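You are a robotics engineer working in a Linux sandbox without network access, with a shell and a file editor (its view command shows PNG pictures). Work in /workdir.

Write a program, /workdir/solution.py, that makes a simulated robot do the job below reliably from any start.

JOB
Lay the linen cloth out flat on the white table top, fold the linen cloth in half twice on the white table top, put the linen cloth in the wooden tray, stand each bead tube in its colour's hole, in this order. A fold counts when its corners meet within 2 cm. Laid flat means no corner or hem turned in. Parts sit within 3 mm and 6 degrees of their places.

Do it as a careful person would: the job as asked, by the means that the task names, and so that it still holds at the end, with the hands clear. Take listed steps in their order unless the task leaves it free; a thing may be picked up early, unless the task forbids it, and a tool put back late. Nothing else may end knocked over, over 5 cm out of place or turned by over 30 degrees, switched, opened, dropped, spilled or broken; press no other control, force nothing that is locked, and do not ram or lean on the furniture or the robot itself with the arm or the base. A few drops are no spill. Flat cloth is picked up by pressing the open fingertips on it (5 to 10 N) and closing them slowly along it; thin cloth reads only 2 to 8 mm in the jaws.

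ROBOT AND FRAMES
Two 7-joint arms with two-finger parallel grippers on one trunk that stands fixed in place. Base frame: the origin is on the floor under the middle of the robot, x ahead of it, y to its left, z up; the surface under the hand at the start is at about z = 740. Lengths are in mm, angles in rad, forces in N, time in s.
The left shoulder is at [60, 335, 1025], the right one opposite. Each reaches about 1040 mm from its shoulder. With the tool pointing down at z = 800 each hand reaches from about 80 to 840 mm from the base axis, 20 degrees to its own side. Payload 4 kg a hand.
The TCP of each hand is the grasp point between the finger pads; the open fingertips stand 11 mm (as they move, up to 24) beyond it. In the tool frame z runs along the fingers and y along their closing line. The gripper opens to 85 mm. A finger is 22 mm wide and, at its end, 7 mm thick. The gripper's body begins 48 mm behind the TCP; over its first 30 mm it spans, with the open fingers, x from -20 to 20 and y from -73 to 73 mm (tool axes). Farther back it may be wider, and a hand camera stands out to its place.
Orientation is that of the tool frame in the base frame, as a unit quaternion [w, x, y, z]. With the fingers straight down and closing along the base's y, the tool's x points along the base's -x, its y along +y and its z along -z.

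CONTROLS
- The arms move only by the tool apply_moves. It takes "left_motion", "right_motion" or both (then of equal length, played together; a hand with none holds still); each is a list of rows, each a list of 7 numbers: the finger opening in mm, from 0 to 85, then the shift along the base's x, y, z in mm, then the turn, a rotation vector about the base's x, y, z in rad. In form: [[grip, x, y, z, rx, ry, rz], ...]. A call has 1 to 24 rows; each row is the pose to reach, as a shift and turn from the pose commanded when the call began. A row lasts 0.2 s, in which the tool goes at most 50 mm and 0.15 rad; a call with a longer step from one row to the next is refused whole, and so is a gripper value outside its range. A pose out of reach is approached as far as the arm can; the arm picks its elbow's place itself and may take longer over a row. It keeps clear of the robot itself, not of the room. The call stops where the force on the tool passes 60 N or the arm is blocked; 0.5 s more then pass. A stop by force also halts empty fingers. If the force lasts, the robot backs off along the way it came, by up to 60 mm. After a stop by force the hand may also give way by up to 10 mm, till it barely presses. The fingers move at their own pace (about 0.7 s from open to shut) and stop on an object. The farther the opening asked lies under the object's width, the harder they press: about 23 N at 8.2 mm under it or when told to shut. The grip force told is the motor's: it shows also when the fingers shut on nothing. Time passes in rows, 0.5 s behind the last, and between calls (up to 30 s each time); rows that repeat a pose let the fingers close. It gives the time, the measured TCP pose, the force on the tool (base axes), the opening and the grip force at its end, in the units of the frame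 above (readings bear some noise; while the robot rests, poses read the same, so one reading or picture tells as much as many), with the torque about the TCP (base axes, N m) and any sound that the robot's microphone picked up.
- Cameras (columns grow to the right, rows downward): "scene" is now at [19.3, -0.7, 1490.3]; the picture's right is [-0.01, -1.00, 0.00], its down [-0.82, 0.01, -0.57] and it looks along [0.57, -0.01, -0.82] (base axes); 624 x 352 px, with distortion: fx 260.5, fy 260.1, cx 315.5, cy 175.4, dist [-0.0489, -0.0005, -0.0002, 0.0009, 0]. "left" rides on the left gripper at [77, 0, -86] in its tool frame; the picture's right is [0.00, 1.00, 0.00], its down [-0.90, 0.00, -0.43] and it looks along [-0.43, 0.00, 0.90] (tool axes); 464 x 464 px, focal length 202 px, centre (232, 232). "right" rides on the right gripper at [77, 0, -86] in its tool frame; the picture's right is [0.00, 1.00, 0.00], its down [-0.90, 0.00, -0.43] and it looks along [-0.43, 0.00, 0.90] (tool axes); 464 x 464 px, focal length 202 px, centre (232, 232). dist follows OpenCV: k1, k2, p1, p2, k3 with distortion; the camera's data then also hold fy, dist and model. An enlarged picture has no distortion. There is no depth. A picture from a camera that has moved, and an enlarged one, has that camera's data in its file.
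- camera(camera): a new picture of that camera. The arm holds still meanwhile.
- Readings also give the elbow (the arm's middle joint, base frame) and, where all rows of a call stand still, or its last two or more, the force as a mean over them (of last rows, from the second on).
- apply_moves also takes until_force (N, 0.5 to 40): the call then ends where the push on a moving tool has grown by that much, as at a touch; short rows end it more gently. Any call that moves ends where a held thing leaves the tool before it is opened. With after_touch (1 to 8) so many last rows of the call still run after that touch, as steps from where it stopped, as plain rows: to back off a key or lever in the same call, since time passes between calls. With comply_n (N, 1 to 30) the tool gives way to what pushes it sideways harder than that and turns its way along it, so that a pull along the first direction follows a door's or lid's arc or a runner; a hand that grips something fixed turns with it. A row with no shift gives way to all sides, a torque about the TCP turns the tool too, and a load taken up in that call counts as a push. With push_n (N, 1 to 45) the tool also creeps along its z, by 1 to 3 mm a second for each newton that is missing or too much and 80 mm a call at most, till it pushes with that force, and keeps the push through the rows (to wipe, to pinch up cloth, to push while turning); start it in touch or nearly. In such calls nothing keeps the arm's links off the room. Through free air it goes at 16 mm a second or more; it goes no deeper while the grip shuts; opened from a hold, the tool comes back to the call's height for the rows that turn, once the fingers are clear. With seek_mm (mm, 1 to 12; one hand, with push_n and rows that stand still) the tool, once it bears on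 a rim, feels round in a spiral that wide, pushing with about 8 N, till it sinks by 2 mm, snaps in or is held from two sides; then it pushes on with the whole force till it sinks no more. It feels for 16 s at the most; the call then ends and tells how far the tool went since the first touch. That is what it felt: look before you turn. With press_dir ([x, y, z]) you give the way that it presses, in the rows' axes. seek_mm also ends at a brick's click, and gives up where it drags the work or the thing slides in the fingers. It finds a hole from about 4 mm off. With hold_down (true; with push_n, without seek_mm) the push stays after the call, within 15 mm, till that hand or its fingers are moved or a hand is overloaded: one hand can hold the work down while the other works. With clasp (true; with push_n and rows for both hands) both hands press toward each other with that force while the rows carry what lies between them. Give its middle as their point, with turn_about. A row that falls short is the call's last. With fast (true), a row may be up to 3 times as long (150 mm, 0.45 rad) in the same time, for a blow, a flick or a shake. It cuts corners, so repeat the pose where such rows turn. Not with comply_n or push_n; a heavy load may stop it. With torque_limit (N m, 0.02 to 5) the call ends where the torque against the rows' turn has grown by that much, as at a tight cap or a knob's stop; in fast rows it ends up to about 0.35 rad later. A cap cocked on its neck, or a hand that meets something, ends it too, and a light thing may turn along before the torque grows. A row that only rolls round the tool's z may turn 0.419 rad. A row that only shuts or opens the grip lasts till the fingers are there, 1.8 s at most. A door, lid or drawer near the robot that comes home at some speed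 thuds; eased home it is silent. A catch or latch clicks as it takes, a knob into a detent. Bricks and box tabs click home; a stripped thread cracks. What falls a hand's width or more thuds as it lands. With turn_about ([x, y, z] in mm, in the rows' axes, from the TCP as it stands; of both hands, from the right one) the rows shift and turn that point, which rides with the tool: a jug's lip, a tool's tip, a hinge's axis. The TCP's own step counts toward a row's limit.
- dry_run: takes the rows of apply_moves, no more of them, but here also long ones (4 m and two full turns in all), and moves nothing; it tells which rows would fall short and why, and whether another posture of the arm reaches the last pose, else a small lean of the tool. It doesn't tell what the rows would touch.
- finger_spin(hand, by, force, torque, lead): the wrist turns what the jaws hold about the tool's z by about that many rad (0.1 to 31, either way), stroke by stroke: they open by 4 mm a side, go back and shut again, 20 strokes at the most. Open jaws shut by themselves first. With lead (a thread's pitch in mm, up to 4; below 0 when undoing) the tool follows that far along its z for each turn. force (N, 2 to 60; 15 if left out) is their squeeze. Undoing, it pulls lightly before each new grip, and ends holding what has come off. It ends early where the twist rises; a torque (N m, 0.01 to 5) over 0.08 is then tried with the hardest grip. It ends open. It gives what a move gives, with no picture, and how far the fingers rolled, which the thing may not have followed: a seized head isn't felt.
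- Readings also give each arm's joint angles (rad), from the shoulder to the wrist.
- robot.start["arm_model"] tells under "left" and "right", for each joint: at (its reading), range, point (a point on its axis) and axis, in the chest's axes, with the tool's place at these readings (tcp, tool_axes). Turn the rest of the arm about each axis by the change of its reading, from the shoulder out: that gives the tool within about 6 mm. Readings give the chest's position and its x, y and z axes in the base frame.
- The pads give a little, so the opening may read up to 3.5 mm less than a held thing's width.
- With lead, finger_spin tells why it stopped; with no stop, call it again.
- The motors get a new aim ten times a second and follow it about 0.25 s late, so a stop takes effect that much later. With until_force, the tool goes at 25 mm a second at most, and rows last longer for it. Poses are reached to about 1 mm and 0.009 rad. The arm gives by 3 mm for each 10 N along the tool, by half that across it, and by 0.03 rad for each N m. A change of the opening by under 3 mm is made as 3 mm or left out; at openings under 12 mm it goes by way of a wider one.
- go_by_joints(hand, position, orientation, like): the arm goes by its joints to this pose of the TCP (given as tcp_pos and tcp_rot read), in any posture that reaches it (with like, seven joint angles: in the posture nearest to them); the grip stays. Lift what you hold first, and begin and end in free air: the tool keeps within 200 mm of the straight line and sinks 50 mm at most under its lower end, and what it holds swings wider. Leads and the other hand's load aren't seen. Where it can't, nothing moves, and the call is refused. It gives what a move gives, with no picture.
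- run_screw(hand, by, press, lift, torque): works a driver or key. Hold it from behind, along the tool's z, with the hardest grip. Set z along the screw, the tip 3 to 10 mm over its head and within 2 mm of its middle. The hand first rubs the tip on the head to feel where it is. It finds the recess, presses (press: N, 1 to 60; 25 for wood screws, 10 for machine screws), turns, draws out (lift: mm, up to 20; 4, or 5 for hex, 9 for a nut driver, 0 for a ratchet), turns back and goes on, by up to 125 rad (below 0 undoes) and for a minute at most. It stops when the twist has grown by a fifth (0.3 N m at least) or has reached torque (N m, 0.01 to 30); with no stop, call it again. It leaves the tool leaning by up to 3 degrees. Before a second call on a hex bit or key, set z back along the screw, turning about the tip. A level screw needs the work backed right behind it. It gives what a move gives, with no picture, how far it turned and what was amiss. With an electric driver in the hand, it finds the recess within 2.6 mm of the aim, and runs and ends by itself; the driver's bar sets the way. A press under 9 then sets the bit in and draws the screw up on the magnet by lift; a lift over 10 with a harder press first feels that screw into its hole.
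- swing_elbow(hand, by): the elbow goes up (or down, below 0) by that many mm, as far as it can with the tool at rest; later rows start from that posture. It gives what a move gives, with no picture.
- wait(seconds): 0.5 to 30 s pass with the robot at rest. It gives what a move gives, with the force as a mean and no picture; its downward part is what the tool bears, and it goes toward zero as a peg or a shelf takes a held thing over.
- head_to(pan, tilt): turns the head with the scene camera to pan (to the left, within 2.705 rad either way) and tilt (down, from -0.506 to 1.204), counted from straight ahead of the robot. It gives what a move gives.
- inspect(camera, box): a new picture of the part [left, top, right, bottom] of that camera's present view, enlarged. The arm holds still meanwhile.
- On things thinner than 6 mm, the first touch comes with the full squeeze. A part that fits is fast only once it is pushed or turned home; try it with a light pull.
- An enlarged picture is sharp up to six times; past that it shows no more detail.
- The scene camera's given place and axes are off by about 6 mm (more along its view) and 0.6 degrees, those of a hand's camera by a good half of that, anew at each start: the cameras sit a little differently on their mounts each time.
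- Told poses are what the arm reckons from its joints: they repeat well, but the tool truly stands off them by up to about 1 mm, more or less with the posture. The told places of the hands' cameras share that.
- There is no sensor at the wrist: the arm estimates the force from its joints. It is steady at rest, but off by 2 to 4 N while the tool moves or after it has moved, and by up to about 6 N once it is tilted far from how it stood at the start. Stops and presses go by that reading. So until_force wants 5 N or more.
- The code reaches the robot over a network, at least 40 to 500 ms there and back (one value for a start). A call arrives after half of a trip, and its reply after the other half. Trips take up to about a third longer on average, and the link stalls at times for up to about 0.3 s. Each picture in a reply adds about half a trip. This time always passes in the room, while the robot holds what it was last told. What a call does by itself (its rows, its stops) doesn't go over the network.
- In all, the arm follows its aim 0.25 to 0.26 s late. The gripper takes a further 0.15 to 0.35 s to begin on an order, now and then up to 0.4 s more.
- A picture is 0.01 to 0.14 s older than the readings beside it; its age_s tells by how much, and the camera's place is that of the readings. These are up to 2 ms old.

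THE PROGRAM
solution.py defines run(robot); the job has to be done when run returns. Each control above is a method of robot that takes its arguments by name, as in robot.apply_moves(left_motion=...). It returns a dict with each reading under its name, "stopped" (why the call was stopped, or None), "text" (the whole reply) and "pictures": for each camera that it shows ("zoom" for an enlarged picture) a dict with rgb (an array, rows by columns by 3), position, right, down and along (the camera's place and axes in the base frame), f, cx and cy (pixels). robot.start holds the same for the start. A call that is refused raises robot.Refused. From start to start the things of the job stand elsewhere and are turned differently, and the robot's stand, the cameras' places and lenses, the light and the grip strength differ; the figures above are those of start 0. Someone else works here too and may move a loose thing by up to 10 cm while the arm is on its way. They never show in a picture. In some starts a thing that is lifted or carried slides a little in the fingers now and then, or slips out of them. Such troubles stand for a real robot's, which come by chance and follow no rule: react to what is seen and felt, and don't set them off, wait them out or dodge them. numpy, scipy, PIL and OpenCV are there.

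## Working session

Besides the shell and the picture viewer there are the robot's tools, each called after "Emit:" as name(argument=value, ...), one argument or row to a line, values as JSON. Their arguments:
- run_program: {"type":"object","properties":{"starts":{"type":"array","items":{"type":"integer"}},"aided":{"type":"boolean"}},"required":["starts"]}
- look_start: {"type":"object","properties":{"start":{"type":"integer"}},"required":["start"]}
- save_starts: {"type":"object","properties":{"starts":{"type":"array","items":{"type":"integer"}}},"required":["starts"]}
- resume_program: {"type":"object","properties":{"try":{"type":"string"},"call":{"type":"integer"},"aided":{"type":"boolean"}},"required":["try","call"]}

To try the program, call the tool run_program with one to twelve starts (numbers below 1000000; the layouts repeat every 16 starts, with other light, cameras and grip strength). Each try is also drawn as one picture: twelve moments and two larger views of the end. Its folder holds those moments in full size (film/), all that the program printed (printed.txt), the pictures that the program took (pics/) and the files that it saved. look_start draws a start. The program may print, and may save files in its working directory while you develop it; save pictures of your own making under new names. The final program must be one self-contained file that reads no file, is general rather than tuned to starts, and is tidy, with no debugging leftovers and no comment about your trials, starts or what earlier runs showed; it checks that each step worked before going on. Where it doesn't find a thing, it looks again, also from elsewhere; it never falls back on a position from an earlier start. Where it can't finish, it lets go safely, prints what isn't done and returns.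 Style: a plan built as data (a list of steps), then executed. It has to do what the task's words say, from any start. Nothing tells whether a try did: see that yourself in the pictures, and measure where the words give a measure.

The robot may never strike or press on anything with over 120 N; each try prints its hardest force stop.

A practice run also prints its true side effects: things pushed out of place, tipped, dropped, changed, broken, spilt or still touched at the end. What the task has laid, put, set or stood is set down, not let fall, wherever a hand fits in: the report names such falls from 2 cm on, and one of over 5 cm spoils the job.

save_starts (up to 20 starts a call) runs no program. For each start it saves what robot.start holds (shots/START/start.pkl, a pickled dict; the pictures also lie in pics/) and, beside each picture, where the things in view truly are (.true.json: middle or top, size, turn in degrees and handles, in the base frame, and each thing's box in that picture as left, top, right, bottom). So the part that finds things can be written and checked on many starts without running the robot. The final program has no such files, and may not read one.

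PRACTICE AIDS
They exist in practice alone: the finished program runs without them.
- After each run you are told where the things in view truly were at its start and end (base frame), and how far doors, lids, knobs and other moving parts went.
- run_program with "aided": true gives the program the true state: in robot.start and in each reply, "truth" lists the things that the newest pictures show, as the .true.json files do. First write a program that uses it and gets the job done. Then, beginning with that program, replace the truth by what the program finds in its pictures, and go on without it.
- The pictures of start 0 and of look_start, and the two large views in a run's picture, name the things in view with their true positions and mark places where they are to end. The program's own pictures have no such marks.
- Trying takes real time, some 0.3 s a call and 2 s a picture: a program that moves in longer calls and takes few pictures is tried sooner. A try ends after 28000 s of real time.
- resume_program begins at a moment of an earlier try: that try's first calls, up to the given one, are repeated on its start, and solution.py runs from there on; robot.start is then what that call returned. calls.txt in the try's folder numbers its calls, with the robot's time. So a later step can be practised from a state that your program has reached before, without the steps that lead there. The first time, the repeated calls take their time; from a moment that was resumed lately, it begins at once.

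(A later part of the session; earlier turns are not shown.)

View /tmp/a.png

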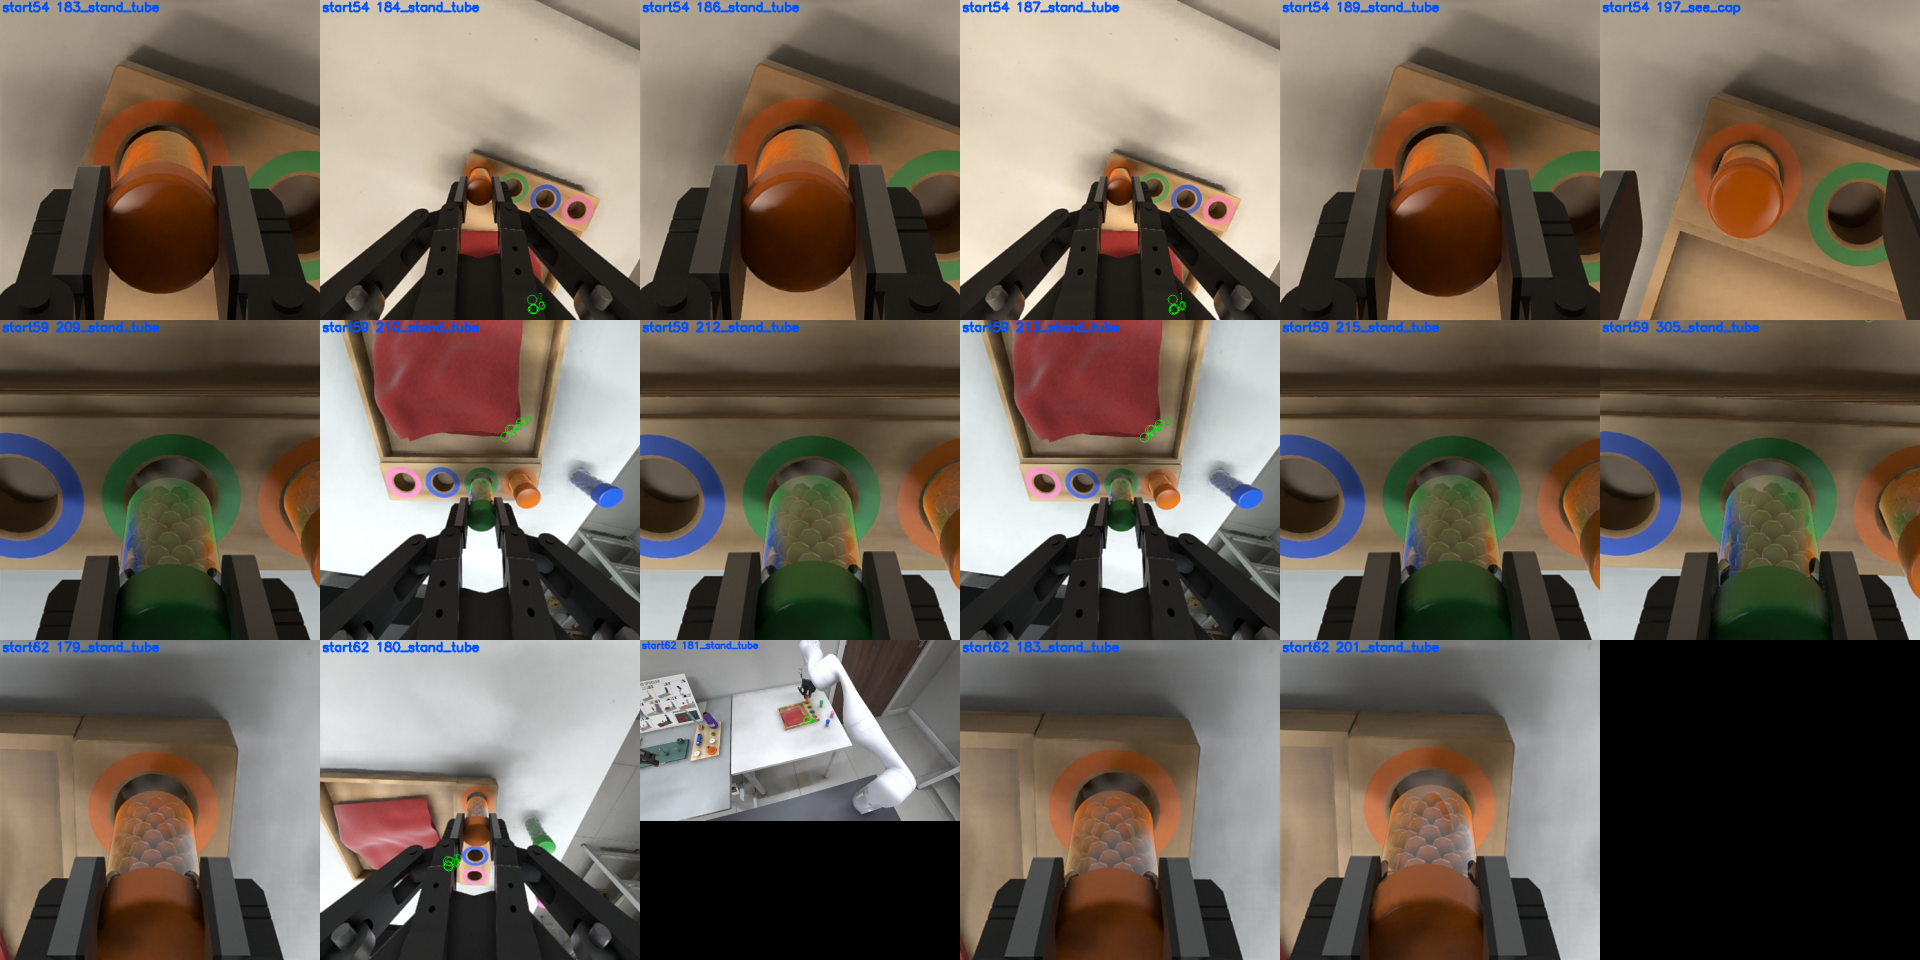

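```bash
cd /workdir; wc -l src/*.py; cat src/a_head.py src/b_geom.py src/f_arms.py
```

```text
   63 src/a_head.py
  140 src/b_geom.py
   94 src/c_picture.py
  118 src/d_things.py
  145 src/e_outline.py
  255 src/f_arms.py
  151 src/g_bench.py
  161 src/h_handle.py
  254 src/i_flat.py
  290 src/j_folds.py
  164 src/k_tubes.py
   65 src/l_plan.py
 1900 total
"""Lay a cloth flat, fold it twice, put it in the tray, and stand the bead tubes in their holes.

Lengths are in mm and angles in rad, in the robot's base frame. The file goes from geometry over
pictures and arm moves to the skills of the job; PLAN, at the end, lists the steps that run() executes.
"""
import heapq
from collections import Counter
from dataclasses import dataclass, replace
from functools import partial
from itertools import islice, permutations
from typing import Callable

import cv2
import numpy as np
from scipy.ndimage import gaussian_filter1d, maximum_filter1d
from scipy.optimize import least_squares
from scipy.spatial.transform import Rotation
from scipy.special import expit

# The robot.
HANDS = ("left", "right")
SIDE = {"left": 1, "right": -1}
SHOULDER = {"left": np.array([60., 335., 1025.]), "right": np.array([60., -335., 1025.])}
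TIP_BEYOND_TCP = 24.
WRIST_BEHIND_TIP = 333.5
LEAST_REACH, EASY_REACH, FULL_REACH = 260., 680., 710.       # from shoulder to wrist
CAMERA_ON_TOOL = np.array([77., 0., -86.])
CAMERA_AXES = np.array([[0., 1., 0.], [-.9027, 0., -.4302], [-.4302, 0., .9027]]).T
HAND_CAMERA = {"f": 202., "cx": 232., "cy": 232.}
HAND_MOUNT_DOUBT = np.array([2.5, 2.5, 5., .005, .005, .005])      # how far a camera's told place and axes may be off
HEAD_MOUNT_DOUBT = np.array([5., 5., 9., .009, .009, .009])
ELBOW_UP = [-.6, .3, -.6, 1.9, .2, .9, 0.]

# The things of the job.
TABLE_Z = 740.
TABLE_SIZE = (680., 625.)
CLOTH_SIDE = 276.
TRAY_SIZE = (234., 184.)
TRAY_INNER = 174.
TRAY_FLOOR_Z, RACK_Z = 745., 768.
HOLE_PITCH, HOLES_FROM_TRAY = 46., 117.
RING_RADII = (14.3, 20.3)
CAP_RADIUS, TUBE_HEIGHT = 12., 56.
CAP_Z = TABLE_Z + TUBE_HEIGHT
HOLE_FLOOR_Z = 746.
HUES = {"orange": 23., "green": 127., "blue": 227., "pink": 328.}
WOOD_HUE = 32.
NEIGHBOUR_GAP = 55.                       # things on the table to the left stand this far off
NEIGHBOUR_TOP = (90, 110, 290), (TABLE_Z, 805, 930)     # and, at these depths, this high


class Trouble(Exception):
    """A step did not come out as it should."""


class Slip(Trouble):
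    """What a hand held has left its fingers."""


class Spoiled(Trouble):
    """The cloth no longer lies as the steps so far should have left it."""


# ---------------------------------------------------------------- geometry

def norm(v):
    return float(np.linalg.norm(v))


def unit(v):
    return np.asarray(v, float) / max(norm(v), 1e-9)


def heading(angle):
    return np.array([np.cos(angle), np.sin(angle)])


def bearing(v):
    return float(np.arctan2(v[1], v[0]))


def left_of(v):
    return np.array([-v[1], v[0]])


def turned(v, angle):
    return np.cos(angle) * v + np.sin(angle) * np.stack([-v[..., 1], v[..., 0]], -1)


def cross(a, b):
    return a[..., 0] * b[..., 1] - a[..., 1] * b[..., 0]


def wrap(angle):
    return (angle + np.pi) % (2 * np.pi) - np.pi


def angle_between(u, v):
    """In degrees."""
    return float(np.degrees(np.arccos(np.clip(unit(u) @ unit(v), -1, 1))))


def at_height(p, z):
    p = np.asarray(p, float)[..., :2]
    return np.concatenate([p, np.full(p.shape[:-1] + (1,), float(z))], -1)


def turn(vector):
    return Rotation.from_rotvec(vector).as_matrix()


def turn_between(start, end):
    return Rotation.from_matrix(end @ start.T).as_rotvec()


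def fit_line(points):
    """A point and the direction of the line through the points; strays count little."""
    weights = np.ones(len(points))
    for _ in range(6):
        middle = weights @ points / weights.sum()
        direction = np.linalg.svd((points - middle) * np.sqrt(weights)[:, None], full_matrices=False)[2][0]
        weights = 1 / (1 + (cross(points - middle, direction) / 1.5) ** 2) ** 2
    return middle, direction * np.sign(direction @ (points[-1] - points[0]))


def meeting(line_a, line_b):
    (p, u), (q, v) = line_a, line_b
    return p + u * cross(q - p, v) / (cross(u, v) or 1e-9)


def fit_circle(points, guess, radius):
    """Middle and radius of the circle through the points, and the share of them that lie on it."""
    def misses(x):
        return np.linalg.norm(points - x[:2], axis=1) - x[2]
    fit = least_squares(misses, [*guess, radius], loss="cauchy", f_scale=.25)
    return fit.x[:2], fit.x[2], float(np.mean(np.abs(misses(fit.x)) < .6))


def polygon_area(points):
    return abs(cross(points, np.roll(points, -1, 0)).sum()) / 2


@dataclass
class Table:
    """The white top, by its near left corner and the ways to the right and to the back."""
    corner: np.ndarray
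    back: np.ndarray

    @property
    def right(self):
        return -left_of(self.back)

    @property
    def middle(self):
        return self.point(TABLE_SIZE[0] / 2, TABLE_SIZE[1] / 2)

    def point(self, across, depth):
        return self.corner + across * self.right + depth * self.back

    def place(self, p):
        d = np.asarray(p)[..., :2] - self.corner
        return np.stack([d @ self.right, d @ self.back], -1)

    def holds(self, p, margin=0.):
        place = self.place(p)
        return np.all((place > margin) & (place < np.array(TABLE_SIZE) - margin), -1)

    def outline(self):
        return np.array([self.point(a * TABLE_SIZE[0], b * TABLE_SIZE[1]) for a in (0, 1) for b in (0, 1)])


@dataclass
class Tray:
    """The tray, by the middle of its well and the way from there to its rack."""
    middle: np.ndarray
    to_rack: np.ndarray

    @property
    def rack(self):
        return self.middle + HOLES_FROM_TRAY * self.to_rack

    def hole(self, colour):
        return self.rack - rank_of(colour) * HOLE_PITCH * left_of(self.to_rack)

    def place(self, p):
        d = np.asarray(p)[..., :2] - self.middle
        return np.stack([d @ self.to_rack, d @ left_of(self.to_rack)], -1)

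    def distance(self, p):
        """How far points lie outside the tray's footprint; below zero inside."""
        over = np.abs(self.place(p) - [(TRAY_SIZE[0] - TRAY_SIZE[1]) / 2, 0]) - np.array(TRAY_SIZE) / 2
        return np.linalg.norm(np.maximum(over, 0), axis=-1) + np.minimum(over.max(-1), 0)

    def inside(self, p):
        """How far points lie inside the well's walls; below zero outside."""
        return TRAY_INNER / 2 - np.abs(self.place(p)).max(-1)


def rank_of(colour):
    """The place of a colour's hole in the rack's row, in pitches from its middle."""
    return list(HUES).index(colour) - 1.5


# ---------------------------------------------------------------- moving the arms

@dataclass(frozen=True)
class Pose:
    """Where a hand's fingertips are, the bearing of its camera's side, and how its fingers lean from straight down."""
    hand: str
    tip: np.ndarray
    yaw: float
    lean: np.ndarray

    @property
    def axes(self):
        return turn([self.lean[1], -self.lean[0], 0]) @ turn([0, 0, self.yaw]) @ np.diag([1., -1., -1.])

    @property
    def tcp(self):
        return self.tip - TIP_BEYOND_TCP * self.axes[:, 2]

    @property
    def reach(self):
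        return norm(self.tip - WRIST_BEHIND_TIP * self.axes[:, 2] - SHOULDER[self.hand])

    @property
    def twist(self):
        """The yaw, counted from the way out from the shoulder; the wrist rolls farther to its own side."""
        return wrap(self.yaw - outward(self.hand, self.tip) - SIDE[self.hand] / 2) + SIDE[self.hand] / 2

    def at(self, p=None, z=None):
        return replace(self, tip=at_height(self.tip if p is None else p, self.tip[2] if z is None else z))

    def shifted(self, way, z=None):
        return self.at(self.tip[:2] + way, z)

    def swung(self, angle):
        """The same pose, turned about the upright through its fingertips."""
        return replace(self, yaw=self.yaw + angle, lean=turned(self.lean, angle))

    def within(self, reach=FULL_REACH):
        """The same pose, leaning outward or inward as far as the arm needs."""
        pose, out = self, heading(outward(self.hand, self.tip))
        while not LEAST_REACH < pose.reach < reach and norm(pose.lean) < 1.3:
            pose = replace(pose, lean=pose.lean + np.copysign(.02, pose.reach - LEAST_REACH) * out)
        return pose

    def numbers(self):
        return np.array([*self.tip, outward(self.hand, self.tip) + self.twist, *self.lean])

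    def hull(self, opening):
        """Points on the outside of the fingers, the gripper's body, the camera and the wrist."""
        boxes = ((11, opening / 2 + 7, 0), (11, opening / 2 + 12, -24), (14, opening / 2 + 22, -40), (16, opening / 2 + 34, -54),
                 (18, opening / 3 + 48, -70), (20, opening / 8 + 63, -88), (38, 52, -120), (45, 45, -160), (45, 45, -330))
        points = [(a * x, b * y, z) for x, y, z in boxes for a in (-1, 0, 1) for b in (-1, -.5, 0, .5, 1)]
        points += [(100, y, z) for y in (-25, 25) for z in (-100, -140)]
        return self.tip + np.array(points, float) @ self.axes.T

    def balls(self, opening):
        """The middles and radii of balls that cover the fingers, the gripper's body, the camera and the wrist."""
        pairs = ((opening / 2 + 4, -10, 14), (opening / 2 + 12, -45, 18), (opening / 4 + 24, -85, 30))
        balls = np.array([(0, side * y, z, radius) for y, z, radius in pairs for side in (-1, 1)] + [(78, 0, -120, 31)]
                         + [(0, 0, z, radius) for z, radius in ((-125, 45), (-175, 48), (-225, 50), (-280, 55), (-333, 60))])
        return self.tip + balls[:, :3] @ self.axes.T, balls[:, 3]


def clearance(left, right, opening):
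    (left_middles, left_radii), (right_middles, right_radii) = left.balls(opening), right.balls(opening)
    return (np.linalg.norm(left_middles[:, None] - right_middles, axis=-1) - left_radii[:, None] - right_radii).min()


def apart(poses, opening):
    """The poses of one or both hands; both lean away from each other as far as they need to stay clear."""
    for _ in range(20 if len(poses) == 2 else 0):
        if clearance(*poses, opening) > 12:
            break
        poses = [replace(pose, lean=pose.lean + .03 * unit((other.tip - pose.tip)[:2])) for pose, other in zip(poses, poses[::-1])]
    return poses


def other_hand(hand):
    return HANDS[hand == "left"]


def outward(hand, p):
    return bearing(np.asarray(p)[:2] - SHOULDER[hand][:2])


def upright(hand, p, z, yaw):
    return Pose(hand, at_height(p, z), yaw, np.zeros(2))


def level_pose(hand, p, z, yaw, least=0.):
    """The pose that leans least while both fingertips stay at one height, or None if none is in reach."""
    way = heading(yaw) * np.sign(np.cos(yaw - outward(hand, p)))
    for lean in np.arange(least, .95, .03):
        pose = Pose(hand, at_height(p, z), yaw, lean * way)
        if max(pose.reach, pose.at(z=z + 70).reach) < FULL_REACH:
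            return pose
    return None


def viewpoint(hand, target, distance, twist=0.):
    """A pose whose camera sees the target past the fingers, their tips that far from it."""
    out = outward(hand, target)
    for lean in np.arange(.12, 1.1, .03):
        pose = Pose(hand, target, out + twist, lean * heading(out))
        pose = replace(pose, tip=target - pose.axes @ [50, 0, distance])
        if pose.reach < EASY_REACH:
            break
    return pose


def park_pose(hand):
    return Pose(hand, np.array([330., SIDE[hand] * 470, 1000.]), 0., np.array([.1, 0.]))


class Arms:
    """The robot's two arms and three cameras."""

    def __init__(self, robot):
        self.robot = robot
        self.reading = robot.start
        self.opening = {hand: 85. if self.gap(hand) > 30 else 0. for hand in HANDS}
        self.mounts = {camera: np.zeros(6) for camera in (*HANDS, "scene")}
        self.head = robot.start["pictures"].get("scene")

    def call(self, control, **arguments):
        try:
            reply = getattr(self.robot, control)(**arguments)
        except self.robot.Refused as refusal:
            raise Trouble(f"{control} was refused: {refusal}") from refusal
        if "left_tcp_pos" in reply:
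            self.reading = reply
        return reply

    def gap(self, hand):
        return self.reading[hand + "_finger_gap"]

    def pose(self, hand):
        axes = Rotation.from_quat(np.roll(self.reading[hand + "_tcp_rot"], -1)).as_matrix()
        lean = unit(axes[:2, 2]) * np.arccos(np.clip(-axes[2, 2], -1, 1))
        yaw = bearing(turn([-lean[1], lean[0], 0]) @ axes[:, 0])
        return Pose(hand, self.reading[hand + "_tcp_pos"] + TIP_BEYOND_TCP * axes[:, 2], yaw, lean)

    def rows(self, motions, **options):
        """Play rows as they are; a stop that was not asked for is trouble."""
        reply = self.call("apply_moves", **as_arguments(motions), **options)
        self.opening.update({hand: float(rows[-1][0]) for hand, rows in motions.items()})
        if "left the tool" in (reply["stopped"] or ""):
            if all(self.gap(hand) > 26 for hand in motions):
                return False
            raise Slip("what was held has left the fingers")
        if reply["stopped"] and "until_force" not in options:
            raise Trouble(f"a move was stopped: {reply['stopped']}")
        return bool(reply["stopped"])

    def way_through(self, stations, step, turn_step, opening):
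        stations = [station if isinstance(station, list) else [station] for station in stations]
        way = [[self.pose(pose.hand) for pose in stations[0]]]
        for start, end in zip(way[:1] + stations, stations):
            for between in poses_between(start, end, step, turn_step):
                way += poses_between(way[-1], apart(between, opening), step + 2, turn_step + .005)
        return way

    def rows_along(self, way, opening):
        return {start.hand: [[self.opening[start.hand] if opening is None else opening,
                              *(pose.tcp - start.tcp), *turn_between(start.axes, pose.axes)] for pose in later]
                for start, *later in zip(*way)}

    def move(self, *stations, opening=None, step=45., **options):
        """Go through stations, each a pose or a list of poses, one for each moving hand. True if a touch ended it."""
        way = self.way_through(stations, step, .14, max(self.opening.values()) if opening is None else opening)
        for first in range(0, len(way) - 1, 24):
            if self.rows(self.rows_along(way[first:first + 25], opening), **options):
                return True
        for pose in way[-1]:
            if norm(self.pose(pose.hand).tip - pose.tip) > 25:
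                raise Trouble(f"the {pose.hand} hand fell short of its aim")
        return False

    def could_move(self, *stations):
        """Whether the arms would get through these stations without meeting their limits or each other."""
        motions = self.rows_along(self.way_through(stations, 500., 1.5, 60.)[:25], None)
        try:
            text = self.call("dry_run", **as_arguments(motions))["text"]
            print("dry", text[:230]) if "fall short" in text else None  #D
            return "fall short" not in text
        except Trouble:
            return False

    def way_to(self, poses, height=860.):
        """The stations of the safe way to these poses: up, across, and down."""
        here = [self.pose(pose.hand) for pose in poses]
        heights = [max(a.tip[2], b.tip[2], height) for a, b in zip(here, poses)]
        return [[pose.at(z=z).within() for pose, z in zip(ends, heights)] for ends in (here, poses)] + [list(poses)]

    def travel(self, *poses, opening=None, height=860.):
        self.move(*self.way_to(poses, height), opening=opening)

    def park(self, *hands):
        away = [park_pose(hand) for hand in hands or HANDS if norm(self.pose(hand).tip - park_pose(hand).tip) > 20]
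        if away:
            self.travel(*away)

    def reset(self, hand):
        """Park the hand with its elbow up and its wrist in the middle of its range."""
        pose = park_pose(hand)
        self.call("go_by_joints", hand=hand, position=pose.tcp.tolist(), like=ELBOW_UP,
                  orientation=np.roll(Rotation.from_matrix(pose.axes).as_quat(), 1).tolist())

    def grip(self, hands, opening):
        self.rows({hand: [[opening, 0, 0, 0, 0, 0, 0]] for hand in hands})

    def rise(self, hands, height=30.):
        self.rows({hand: [[self.opening[hand], 0, 0, height * k / 2, 0, 0, 0] for k in (1, 2)] for hand in hands})

    def view(self, camera):
        picture = self.call("camera", camera=camera)["pictures"][camera]
        if camera == "scene":
            self.head = picture
        return View(picture, camera, self.mounts[camera])

    def close_view(self, camera, points):
        """An enlarged picture of the part of the camera's view that holds these points."""
        if camera == "scene":
            whole = View(self.head) if self.head else self.view(camera)
        else:
            pose = self.pose(camera)
            right, down, along = (pose.axes @ CAMERA_AXES).T
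            whole = View({**HAND_CAMERA, "position": pose.tcp + pose.axes @ CAMERA_ON_TOOL, "right": right,
                          "down": down, "along": along, "rgb": np.empty((464, 464, 0))})
        pixels = whole.pixel(points)
        low = np.clip(pixels.min(0), 0, whole.size - 40)
        high = np.clip(pixels.max(0), low + 40, whole.size)
        reply = self.call("inspect", camera=camera, box=[int(x) for x in (*low, *high)])
        return View(reply["pictures"]["zoom"], camera, self.mounts[camera])


def as_arguments(motions):
    return {hand + "_motion": np.array(rows, float).tolist() for hand, rows in motions.items()}


def poses_between(starts, ends, step, turn_step):
    """The stations from one to the next, near enough to each other for one row each."""
    changes = [end.numbers() - start.numbers() for start, end in zip(starts, ends)]
    count = max(max((norm(d[:3]) + TIP_BEYOND_TCP * norm(d[4:])) / step, (abs(d[3]) + norm(d[4:])) / turn_step) for d in changes)
    stations = []
    for share in np.linspace(0, 1, int(count) + 2)[1:]:
        numbers = [start.numbers() + share * d for start, d in zip(starts, changes)]
        stations.append([Pose(start.hand, n[:3], n[3], n[4:]) for start, n in zip(starts, numbers)])
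    return stations


def around(p, z, radius):
    return at_height(np.asarray(p)[:2] + radius * heading(np.arange(8) * np.pi / 4).T, z)
```

```bash
cd /workdir; cat src/g_bench.py src/h_handle.py
```

```text
# ---------------------------------------------------------------- keeping track of the bench

class Bench:
    """The arms, and where the things were last seen."""

    def __init__(self, robot):
        self.arms = Arms(robot)
        self.table = None
        self.tray = None
        self.tubes = {}
        self.placed = set()
        self.cloth = None           # as last seen, if nothing has touched it since
        self.to_fold = None         # the way from the cloth's open side to its last fold
        self.setbacks = Counter()

    def top_at(self, points, margin):
        """The height of what stands at or near these points, the cloth aside."""
        across, depth = np.moveaxis(self.table.place(points), -1, 0)
        top = (across < margin - NEIGHBOUR_GAP) * np.interp(depth + margin, *NEIGHBOUR_TOP)
        top = np.maximum(top, RACK_Z * (self.tray.distance(points) < margin) * (self.tray.inside(points) < margin))
        for tube in self.tubes.values():
            height = CAP_Z + (HOLE_FLOOR_Z - TABLE_Z) * (self.tray.distance(tube) < 0)
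            top = np.maximum(top, height * (np.linalg.norm(points[..., :2] - tube, axis=-1) < CAP_RADIUS + margin))
        return top

    def has_room(self, pose, opening, margin=6.):
        hull = pose.hull(opening)
        body = (pose.tip - hull) @ pose.axes[:, 2] > 60
        return bool(np.all(hull[:, 2] > np.maximum(self.top_at(hull, margin), body * (TABLE_Z + 6)) + 4))

    def free_width(self, depth=400.):
        """How wide the lane is: the strip along the table's left edge that the tray leaves free, to this depth."""
        across = np.arange(0., 360., 2.)
        taken = self.tray.distance(self.table.point(across[:, None, None], np.arange(0., depth, 4.)[:, None])) < 0
        return across[taken.any(1)].min(initial=360.)

    def lane(self):
        """From the table's left edge to the middle of the lane."""
        return float(np.clip(self.free_width() / 2, CLOTH_SIDE / 2 + 6, 170))

    def search(self, find):
        """Apply find to the head's view of the table and, till it finds something, to views from the hands."""
        self.arms.park()
        found = find(self.arms.close_view("scene", np.vstack([at_height(self.table.outline(), z) for z in (700, 830)])))
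        for hand, across, depth in (("right", 480, 160), ("right", 480, 420), ("left", 180, 160), ("left", 180, 420)):
            if found is not None:
                break
            self.arms.travel(viewpoint(hand, at_height(self.table.point(across, depth), TABLE_Z), 280), opening=85)
            found = find(self.arms.view(hand))
            self.arms.park(hand)
        return found

    def tray_in(self, view):
        return find_tray(view, self.table.middle, 440)

    def tube_in(self, view, colour):
        """Roughly where the tube of this colour stands on the table, its ring on the rack aside."""
        ring = view.relevel(self.tray.hole(colour), RACK_Z, CAP_Z)

        def allowed(places):
            return self.table.holds(places, -10) & (np.linalg.norm(places - ring, axis=-1) > 30) \
                & (self.tray.distance(places) > -15)
        return spot_cap(view, colour, self.table.middle, 440, allowed)

    def look_over(self):
        """Find the tray again, and such tubes as show; gives the view."""
        def find(view):
            tray = self.tray_in(view)
            if tray is None and (wood := find_wood(view, self.table)) is not None:
                tray = find_tray(self.arms.close_view(view.camera, around(wood, RACK_Z, 170)), wood, 170)
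            if tray is None:
                return None
            self.tray = tray
            seen = {colour: tray.hole(colour) if colour in self.placed else self.tube_in(view, colour) for colour in HUES}
            self.tubes = {colour: tube for colour, tube in seen.items() if tube is not None}
            return view
        view = self.search(find)
        if view is None:
            raise Trouble("the tray was not found")
        return view


def find_the_table(bench):
    arms = bench.arms
    for hand in HANDS:
        arms.reset(hand)
    for head in (None, (0., .85), (.35, .95), (-.35, .95)):
        if head:
            arms.call("head_to", pan=head[0], tilt=head[1])
        bench.table = find_table(arms.view("scene"))
        if bench.table:
            return
    raise Trouble("the white table top was not found")


def sight_rings(bench, camera):
    """The rays to the rings of the rack, in the camera's own axes, each with its view and its ring's rank."""
    view = bench.arms.close_view(camera, around(bench.tray.rack, RACK_Z, 125))
    rings = find_rings(view, bench.tray.rack, 135)
    if len(rings) < 2:
        raise Trouble("the rings did not show")
    return [(view, rank_of(colour), (at_height(p, RACK_Z) - view.position) @ view.axes) for colour, p in rings.items()]


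def ring_misses(sightings, mount, rack, row):
    """By how much the rays miss their rings, if the camera sits like this on its mount and the rack lies like this."""
    misses = []
    for view, rank, ray in sightings:
        eye, way = view.position + view.axes @ mount[:3], view.axes @ turn(mount[3:]) @ ray
        misses += list(eye[:2] + way[:2] * (RACK_Z - eye[2]) / way[2] - rack - rank * HOLE_PITCH * heading(row))
    return np.array(misses)


def calibrate_hand_camera(bench, hand):
    """Find how the hand's camera truly sits on its mount, from three views of the rack's rings."""
    arms, sightings = bench.arms, []
    arms.mounts[hand] = np.zeros(6)
    bench.look_over()
    for twist, distance in ((-1.3, 130), (0., 270), (1.3, 130)):
        arms.travel(viewpoint(hand, at_height(bench.tray.rack, RACK_Z), distance, twist), opening=85, height=0.)
        sightings += sight_rings(bench, hand)
    fit = least_squares(lambda x: np.append(ring_misses(sightings, x[:6], x[6:8], x[8]) / .3, x[:6] / HAND_MOUNT_DOUBT),
                        [0, 0, 0, 0, 0, 0, *bench.tray.rack, bearing(-left_of(bench.tray.to_rack))], loss="soft_l1")
    if np.percentile(np.abs(fit.fun[:-6]), 75) > 3:
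        raise Trouble("the views of the rings do not agree")
    arms.mounts[hand] = fit.x[:6]


def calibrate_head_camera(bench):
    """Find how the head's camera truly sits, from the rings as it and the right hand's camera see them."""
    arms = bench.arms
    arms.mounts["scene"] = np.zeros(6)
    arms.travel(viewpoint("right", at_height(bench.tray.rack, RACK_Z), 150), opening=85, height=0.)
    tray = bench.tray_in(arms.close_view("right", around(bench.tray.rack, RACK_Z, 125)))
    bench.look_over()
    if tray is None or norm(tray.rack - bench.tray.rack) > 45:
        raise Trouble("the cameras do not agree about the tray")
    sightings, row = sight_rings(bench, "scene"), bearing(-left_of(tray.to_rack))
    arms.mounts["scene"] = least_squares(lambda x: np.append(ring_misses(sightings, x, tray.rack, row), x / HEAD_MOUNT_DOUBT),
                                         np.zeros(6)).x
    bench.tray = tray


def measure_table(bench):
    """Find the table's near left corner more exactly, with the left hand's camera."""
    arms, table = bench.arms, bench.table
    arms.park("right")
    arms.travel(viewpoint("left", at_height(table.point(130, 130), TABLE_Z), 280), opening=85)
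    bench.table = refine_table(arms.view("left"), table)


# ---------------------------------------------------------------- looking at the cloth and taking hold of it

DOWN = [0, 0, -1]
WIPE_OPENING = 1.       # an opening of 0 is kept for holding cloth
CORNER_LAY = ((60, 400), (80, 350), (185, 230), (295, 110), (360, 35), (400, 12))       # depth and height of the hand


def look_at_cloth(bench):
    """The cloth, from as straight above as the left hand gets; the tray and the tubes are found again with it."""
    arms, table = bench.arms, bench.table

    def find(view):
        return find_cloth(view, table.middle, 520, table)

    cloth = find(bench.look_over()) or bench.search(find)
    for margin in (45, 110):
        if cloth is None:
            break
        middle, half = cloth.middle, min(np.linalg.norm(cloth.outline - cloth.middle, axis=1).max() + margin, 300)
        arms.travel(viewpoint("left", at_height(middle, TABLE_Z), min(1.2 * half, 280)), opening=85)
        view = arms.close_view("left", around(middle, TABLE_Z, half))
        cloth = find_cloth(view, middle, half + 60, table)
        if cloth and np.all(view.shows(at_height(cloth.outline + (cloth.outline - cloth.middle) / 25, TABLE_Z))):
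            bench.cloth = cloth
            report(bench, cloth)  #D
            return cloth
    raise Trouble("the cloth was not found")


def pinch_options(bench, hand, p, ridge, opening, slack=.8, z=TABLE_Z):
    """Poses that pinch up a ridge along about this bearing at p, with their costs, the best first."""
    options = []
    for off in np.arange(-slack, slack + .01, .1):
        for yaw in (ridge + off, ridge + off + np.pi):
            pose = level_pose(hand, p, z, yaw)
            if pose and abs(pose.twist) < 2.35 and bench.has_room(pose, opening):
                options.append((abs(off) + 1.5 * norm(pose.lean) + .1 * abs(pose.twist), pose))
    return sorted(options, key=lambda option: option[0])


def hover(pose, height=55.):
    return pose.at(z=pose.tip[2] + height)


def skim(pose, height=8.):
    """The pose with its lowest edge just above the cloth."""
    return hover(pose, height + 11 * np.sin(norm(pose.lean)))


def pinch(bench, poses, opening, force):
    """Press the open fingertips on the cloth, close them along it, and lift a little. True if all hold cloth.

    Two hands come together meanwhile, by as much cloth as their inner fingers take up.
    """
    arms, motions = bench.arms, {}
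    bench.cloth = None
    arms.move(*[[hover(pose) for pose in poses]] * 2, [skim(pose) for pose in poses], opening=opening)
    for pose, other in zip(poses, poses[::-1]):
        inward = unit((other.tip - pose.tip)[:2])
        way = .55 * abs(pose.axes[:2, 1] @ inward) * inward
        motions[pose.hand] = [[grip, *((opening - grip) * way), 0, 0, 0, 0] for grip in [opening] * 4 + [*np.arange(opening - 10, 9, -10), 0, 0]]
    arms.rows(motions, push_n=force, press_dir=DOWN)
    arms.rise(motions)
    print("pinched", [(hand, arms.gap(hand)) for hand in motions])  #D
    return all(holds_cloth(arms, hand) for hand in motions)


def holds_cloth(arms, hand):
    return arms.opening[hand] == 0 and arms.gap(hand) > 1.


def release(arms, poses, opening):
    """Open the fingers just above the table and lift them clear."""
    arms.move(*[[hover(pose, abs(pose.axes[2, 1]) * opening / 2) for pose in poses]] * 4, opening=opening)
    arms.rise([pose.hand for pose in poses], 40)


def press_open(arms, ways, opening):
    """Open the fingers while they press on the cloth, so that they spread their ridge; then slide each hand its way."""
    grips = [0, 0, 0, 0, *np.linspace(14, opening, int(opening / 11)), opening, opening]
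    shares = np.linspace(0, 1, int(max(map(norm, ways.values())) / 7) + 1)[1:]
    rows = [(grip, 0.) for grip in grips] + [(opening, share) for share in shares]
    arms.rows({hand: [[grip, *(share * way), -grip ** 2 / 650, 0, 0, 0] for grip, share in rows] for hand, way in ways.items()},
              push_n=6, press_dir=DOWN)
    arms.rise(ways, 50)


def wipe(bench, *stations, step=6.):
    """Press the shut fingers on the cloth at the first station and draw it along through the others."""
    arms, hands = bench.arms, [pose.hand for pose in stations[0]]
    bench.cloth = None
    if len(hands) == 1:
        arms.park(other_hand(hands[0]))
    arms.move(*arms.way_to([hover(pose) for pose in stations[0]], 820.), [skim(pose, 3.) for pose in stations[0]], opening=WIPE_OPENING)
    way = [stations[0]] * 4
    for station in stations[1:]:
        way += poses_between(way[-1], station, step, .14)
    for first in range(0, len(way) - 1, 24):
        arms.rows(arms.rows_along(way[first:first + 25], None), push_n=4, press_dir=DOWN)
    arms.rise(hands, 50)


def stroke(bench, *strokes):
    """Smooth the cloth with shut fingers, each stroke from a place along a way; two at once if both hands get there."""
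    def best_pose(hand, p, way):
        return next(((cost + .3 * (hand == "right"), pose)
                     for cost, pose in pinch_options(bench, hand, p, bearing(way) + np.pi / 2, 0, 1.5)
                     if bench.has_room(pose.shifted(way), 0, 3.) and pose.shifted(way).reach < FULL_REACH + 10), (np.inf, None))

    plans = [[best_pose(hand, *one) for hand, one in zip(hands, strokes)] for hands in permutations(HANDS, len(strokes))]
    for plan in sorted(plans, key=lambda plan: sum(cost for cost, _ in plan)):
        starts = [pose for _, pose in plan if pose]
        ends = [pose.shifted(way) for pose, (_, way) in zip(starts, strokes)]
        if len(starts) == len(strokes) and (len(starts) == 1 or bench.arms.could_move(*bench.arms.way_to(starts), ends)):
            print("  stroke", [(pose.hand, bench.table.place(pose.tip), round(norm(way))) for pose, (_, way) in zip(starts, strokes)])  #D
            return wipe(bench, starts, ends)
    for one in strokes if len(strokes) > 1 else ():
        stroke(bench, one)


def lay_by_one_hand(bench, hand, yaw=None):
    """Hang the cloth from one hand and lay it down along the lane, so that its lowest corner comes free."""
    arms, now = bench.arms, bench.arms.pose(hand)
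    places = [(bench.table.point(bench.lane(), depth), TABLE_Z + height) for depth, height in CORNER_LAY]
    yaw = outward(hand, places[-1][0]) + np.clip(now.twist, -2, 2) if yaw is None else yaw
    stations = [upright(hand, p, z, yaw).within(700) for p, z in places]
    arms.move(now.at(z=stations[0].tip[2]).within(), stations[0], stations[0], step=40)
    arms.move(*stations[1:], step=28)
    release(arms, stations[-1:], 46)


def lay_by_both_hands(bench):
    arms = bench.arms
    poses = [arms.pose(hand) for hand in HANDS]
    middle = np.mean([pose.tip for pose in poses], 0)
    low = [pose.shifted(bench.table.point(bench.lane(), 280) - middle[:2], TABLE_Z + 25).within() for pose in poses]
    arms.move([pose.at(z=max(middle[2], TABLE_Z + 100)).within() for pose in poses], low, step=30)
    release(arms, low, 46)


def set_cloth_down(bench):
    """Lay whatever cloth the hands may still hold on the lane; even shut jaws that read empty can hold some."""
    arms = bench.arms
    poses = [arms.pose(hand) for hand in HANDS if arms.opening[hand] == 0]
    if not poses:
        return
    if all(pose.tip[2] < TABLE_Z + 60 and bench.table.holds(pose.tip, -10) for pose in poses):
        release(arms, [pose.at(z=min(pose.tip[2], TABLE_Z + 18)) for pose in poses], 46)
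        return
    if len(poses) == 2 and holds_cloth(arms, "left") == holds_cloth(arms, "right"):
        try:
            lay_by_both_hands(bench)
            return
        except Trouble as trouble:
            print(f"Laying the cloth down by one hand, since {trouble}.")
    hand = max((pose.hand for pose in poses), key=partial(holds_cloth, arms))
    arms.grip([other_hand(hand)], 46)
    arms.park(other_hand(hand))
    lay_by_one_hand(bench, hand)
```

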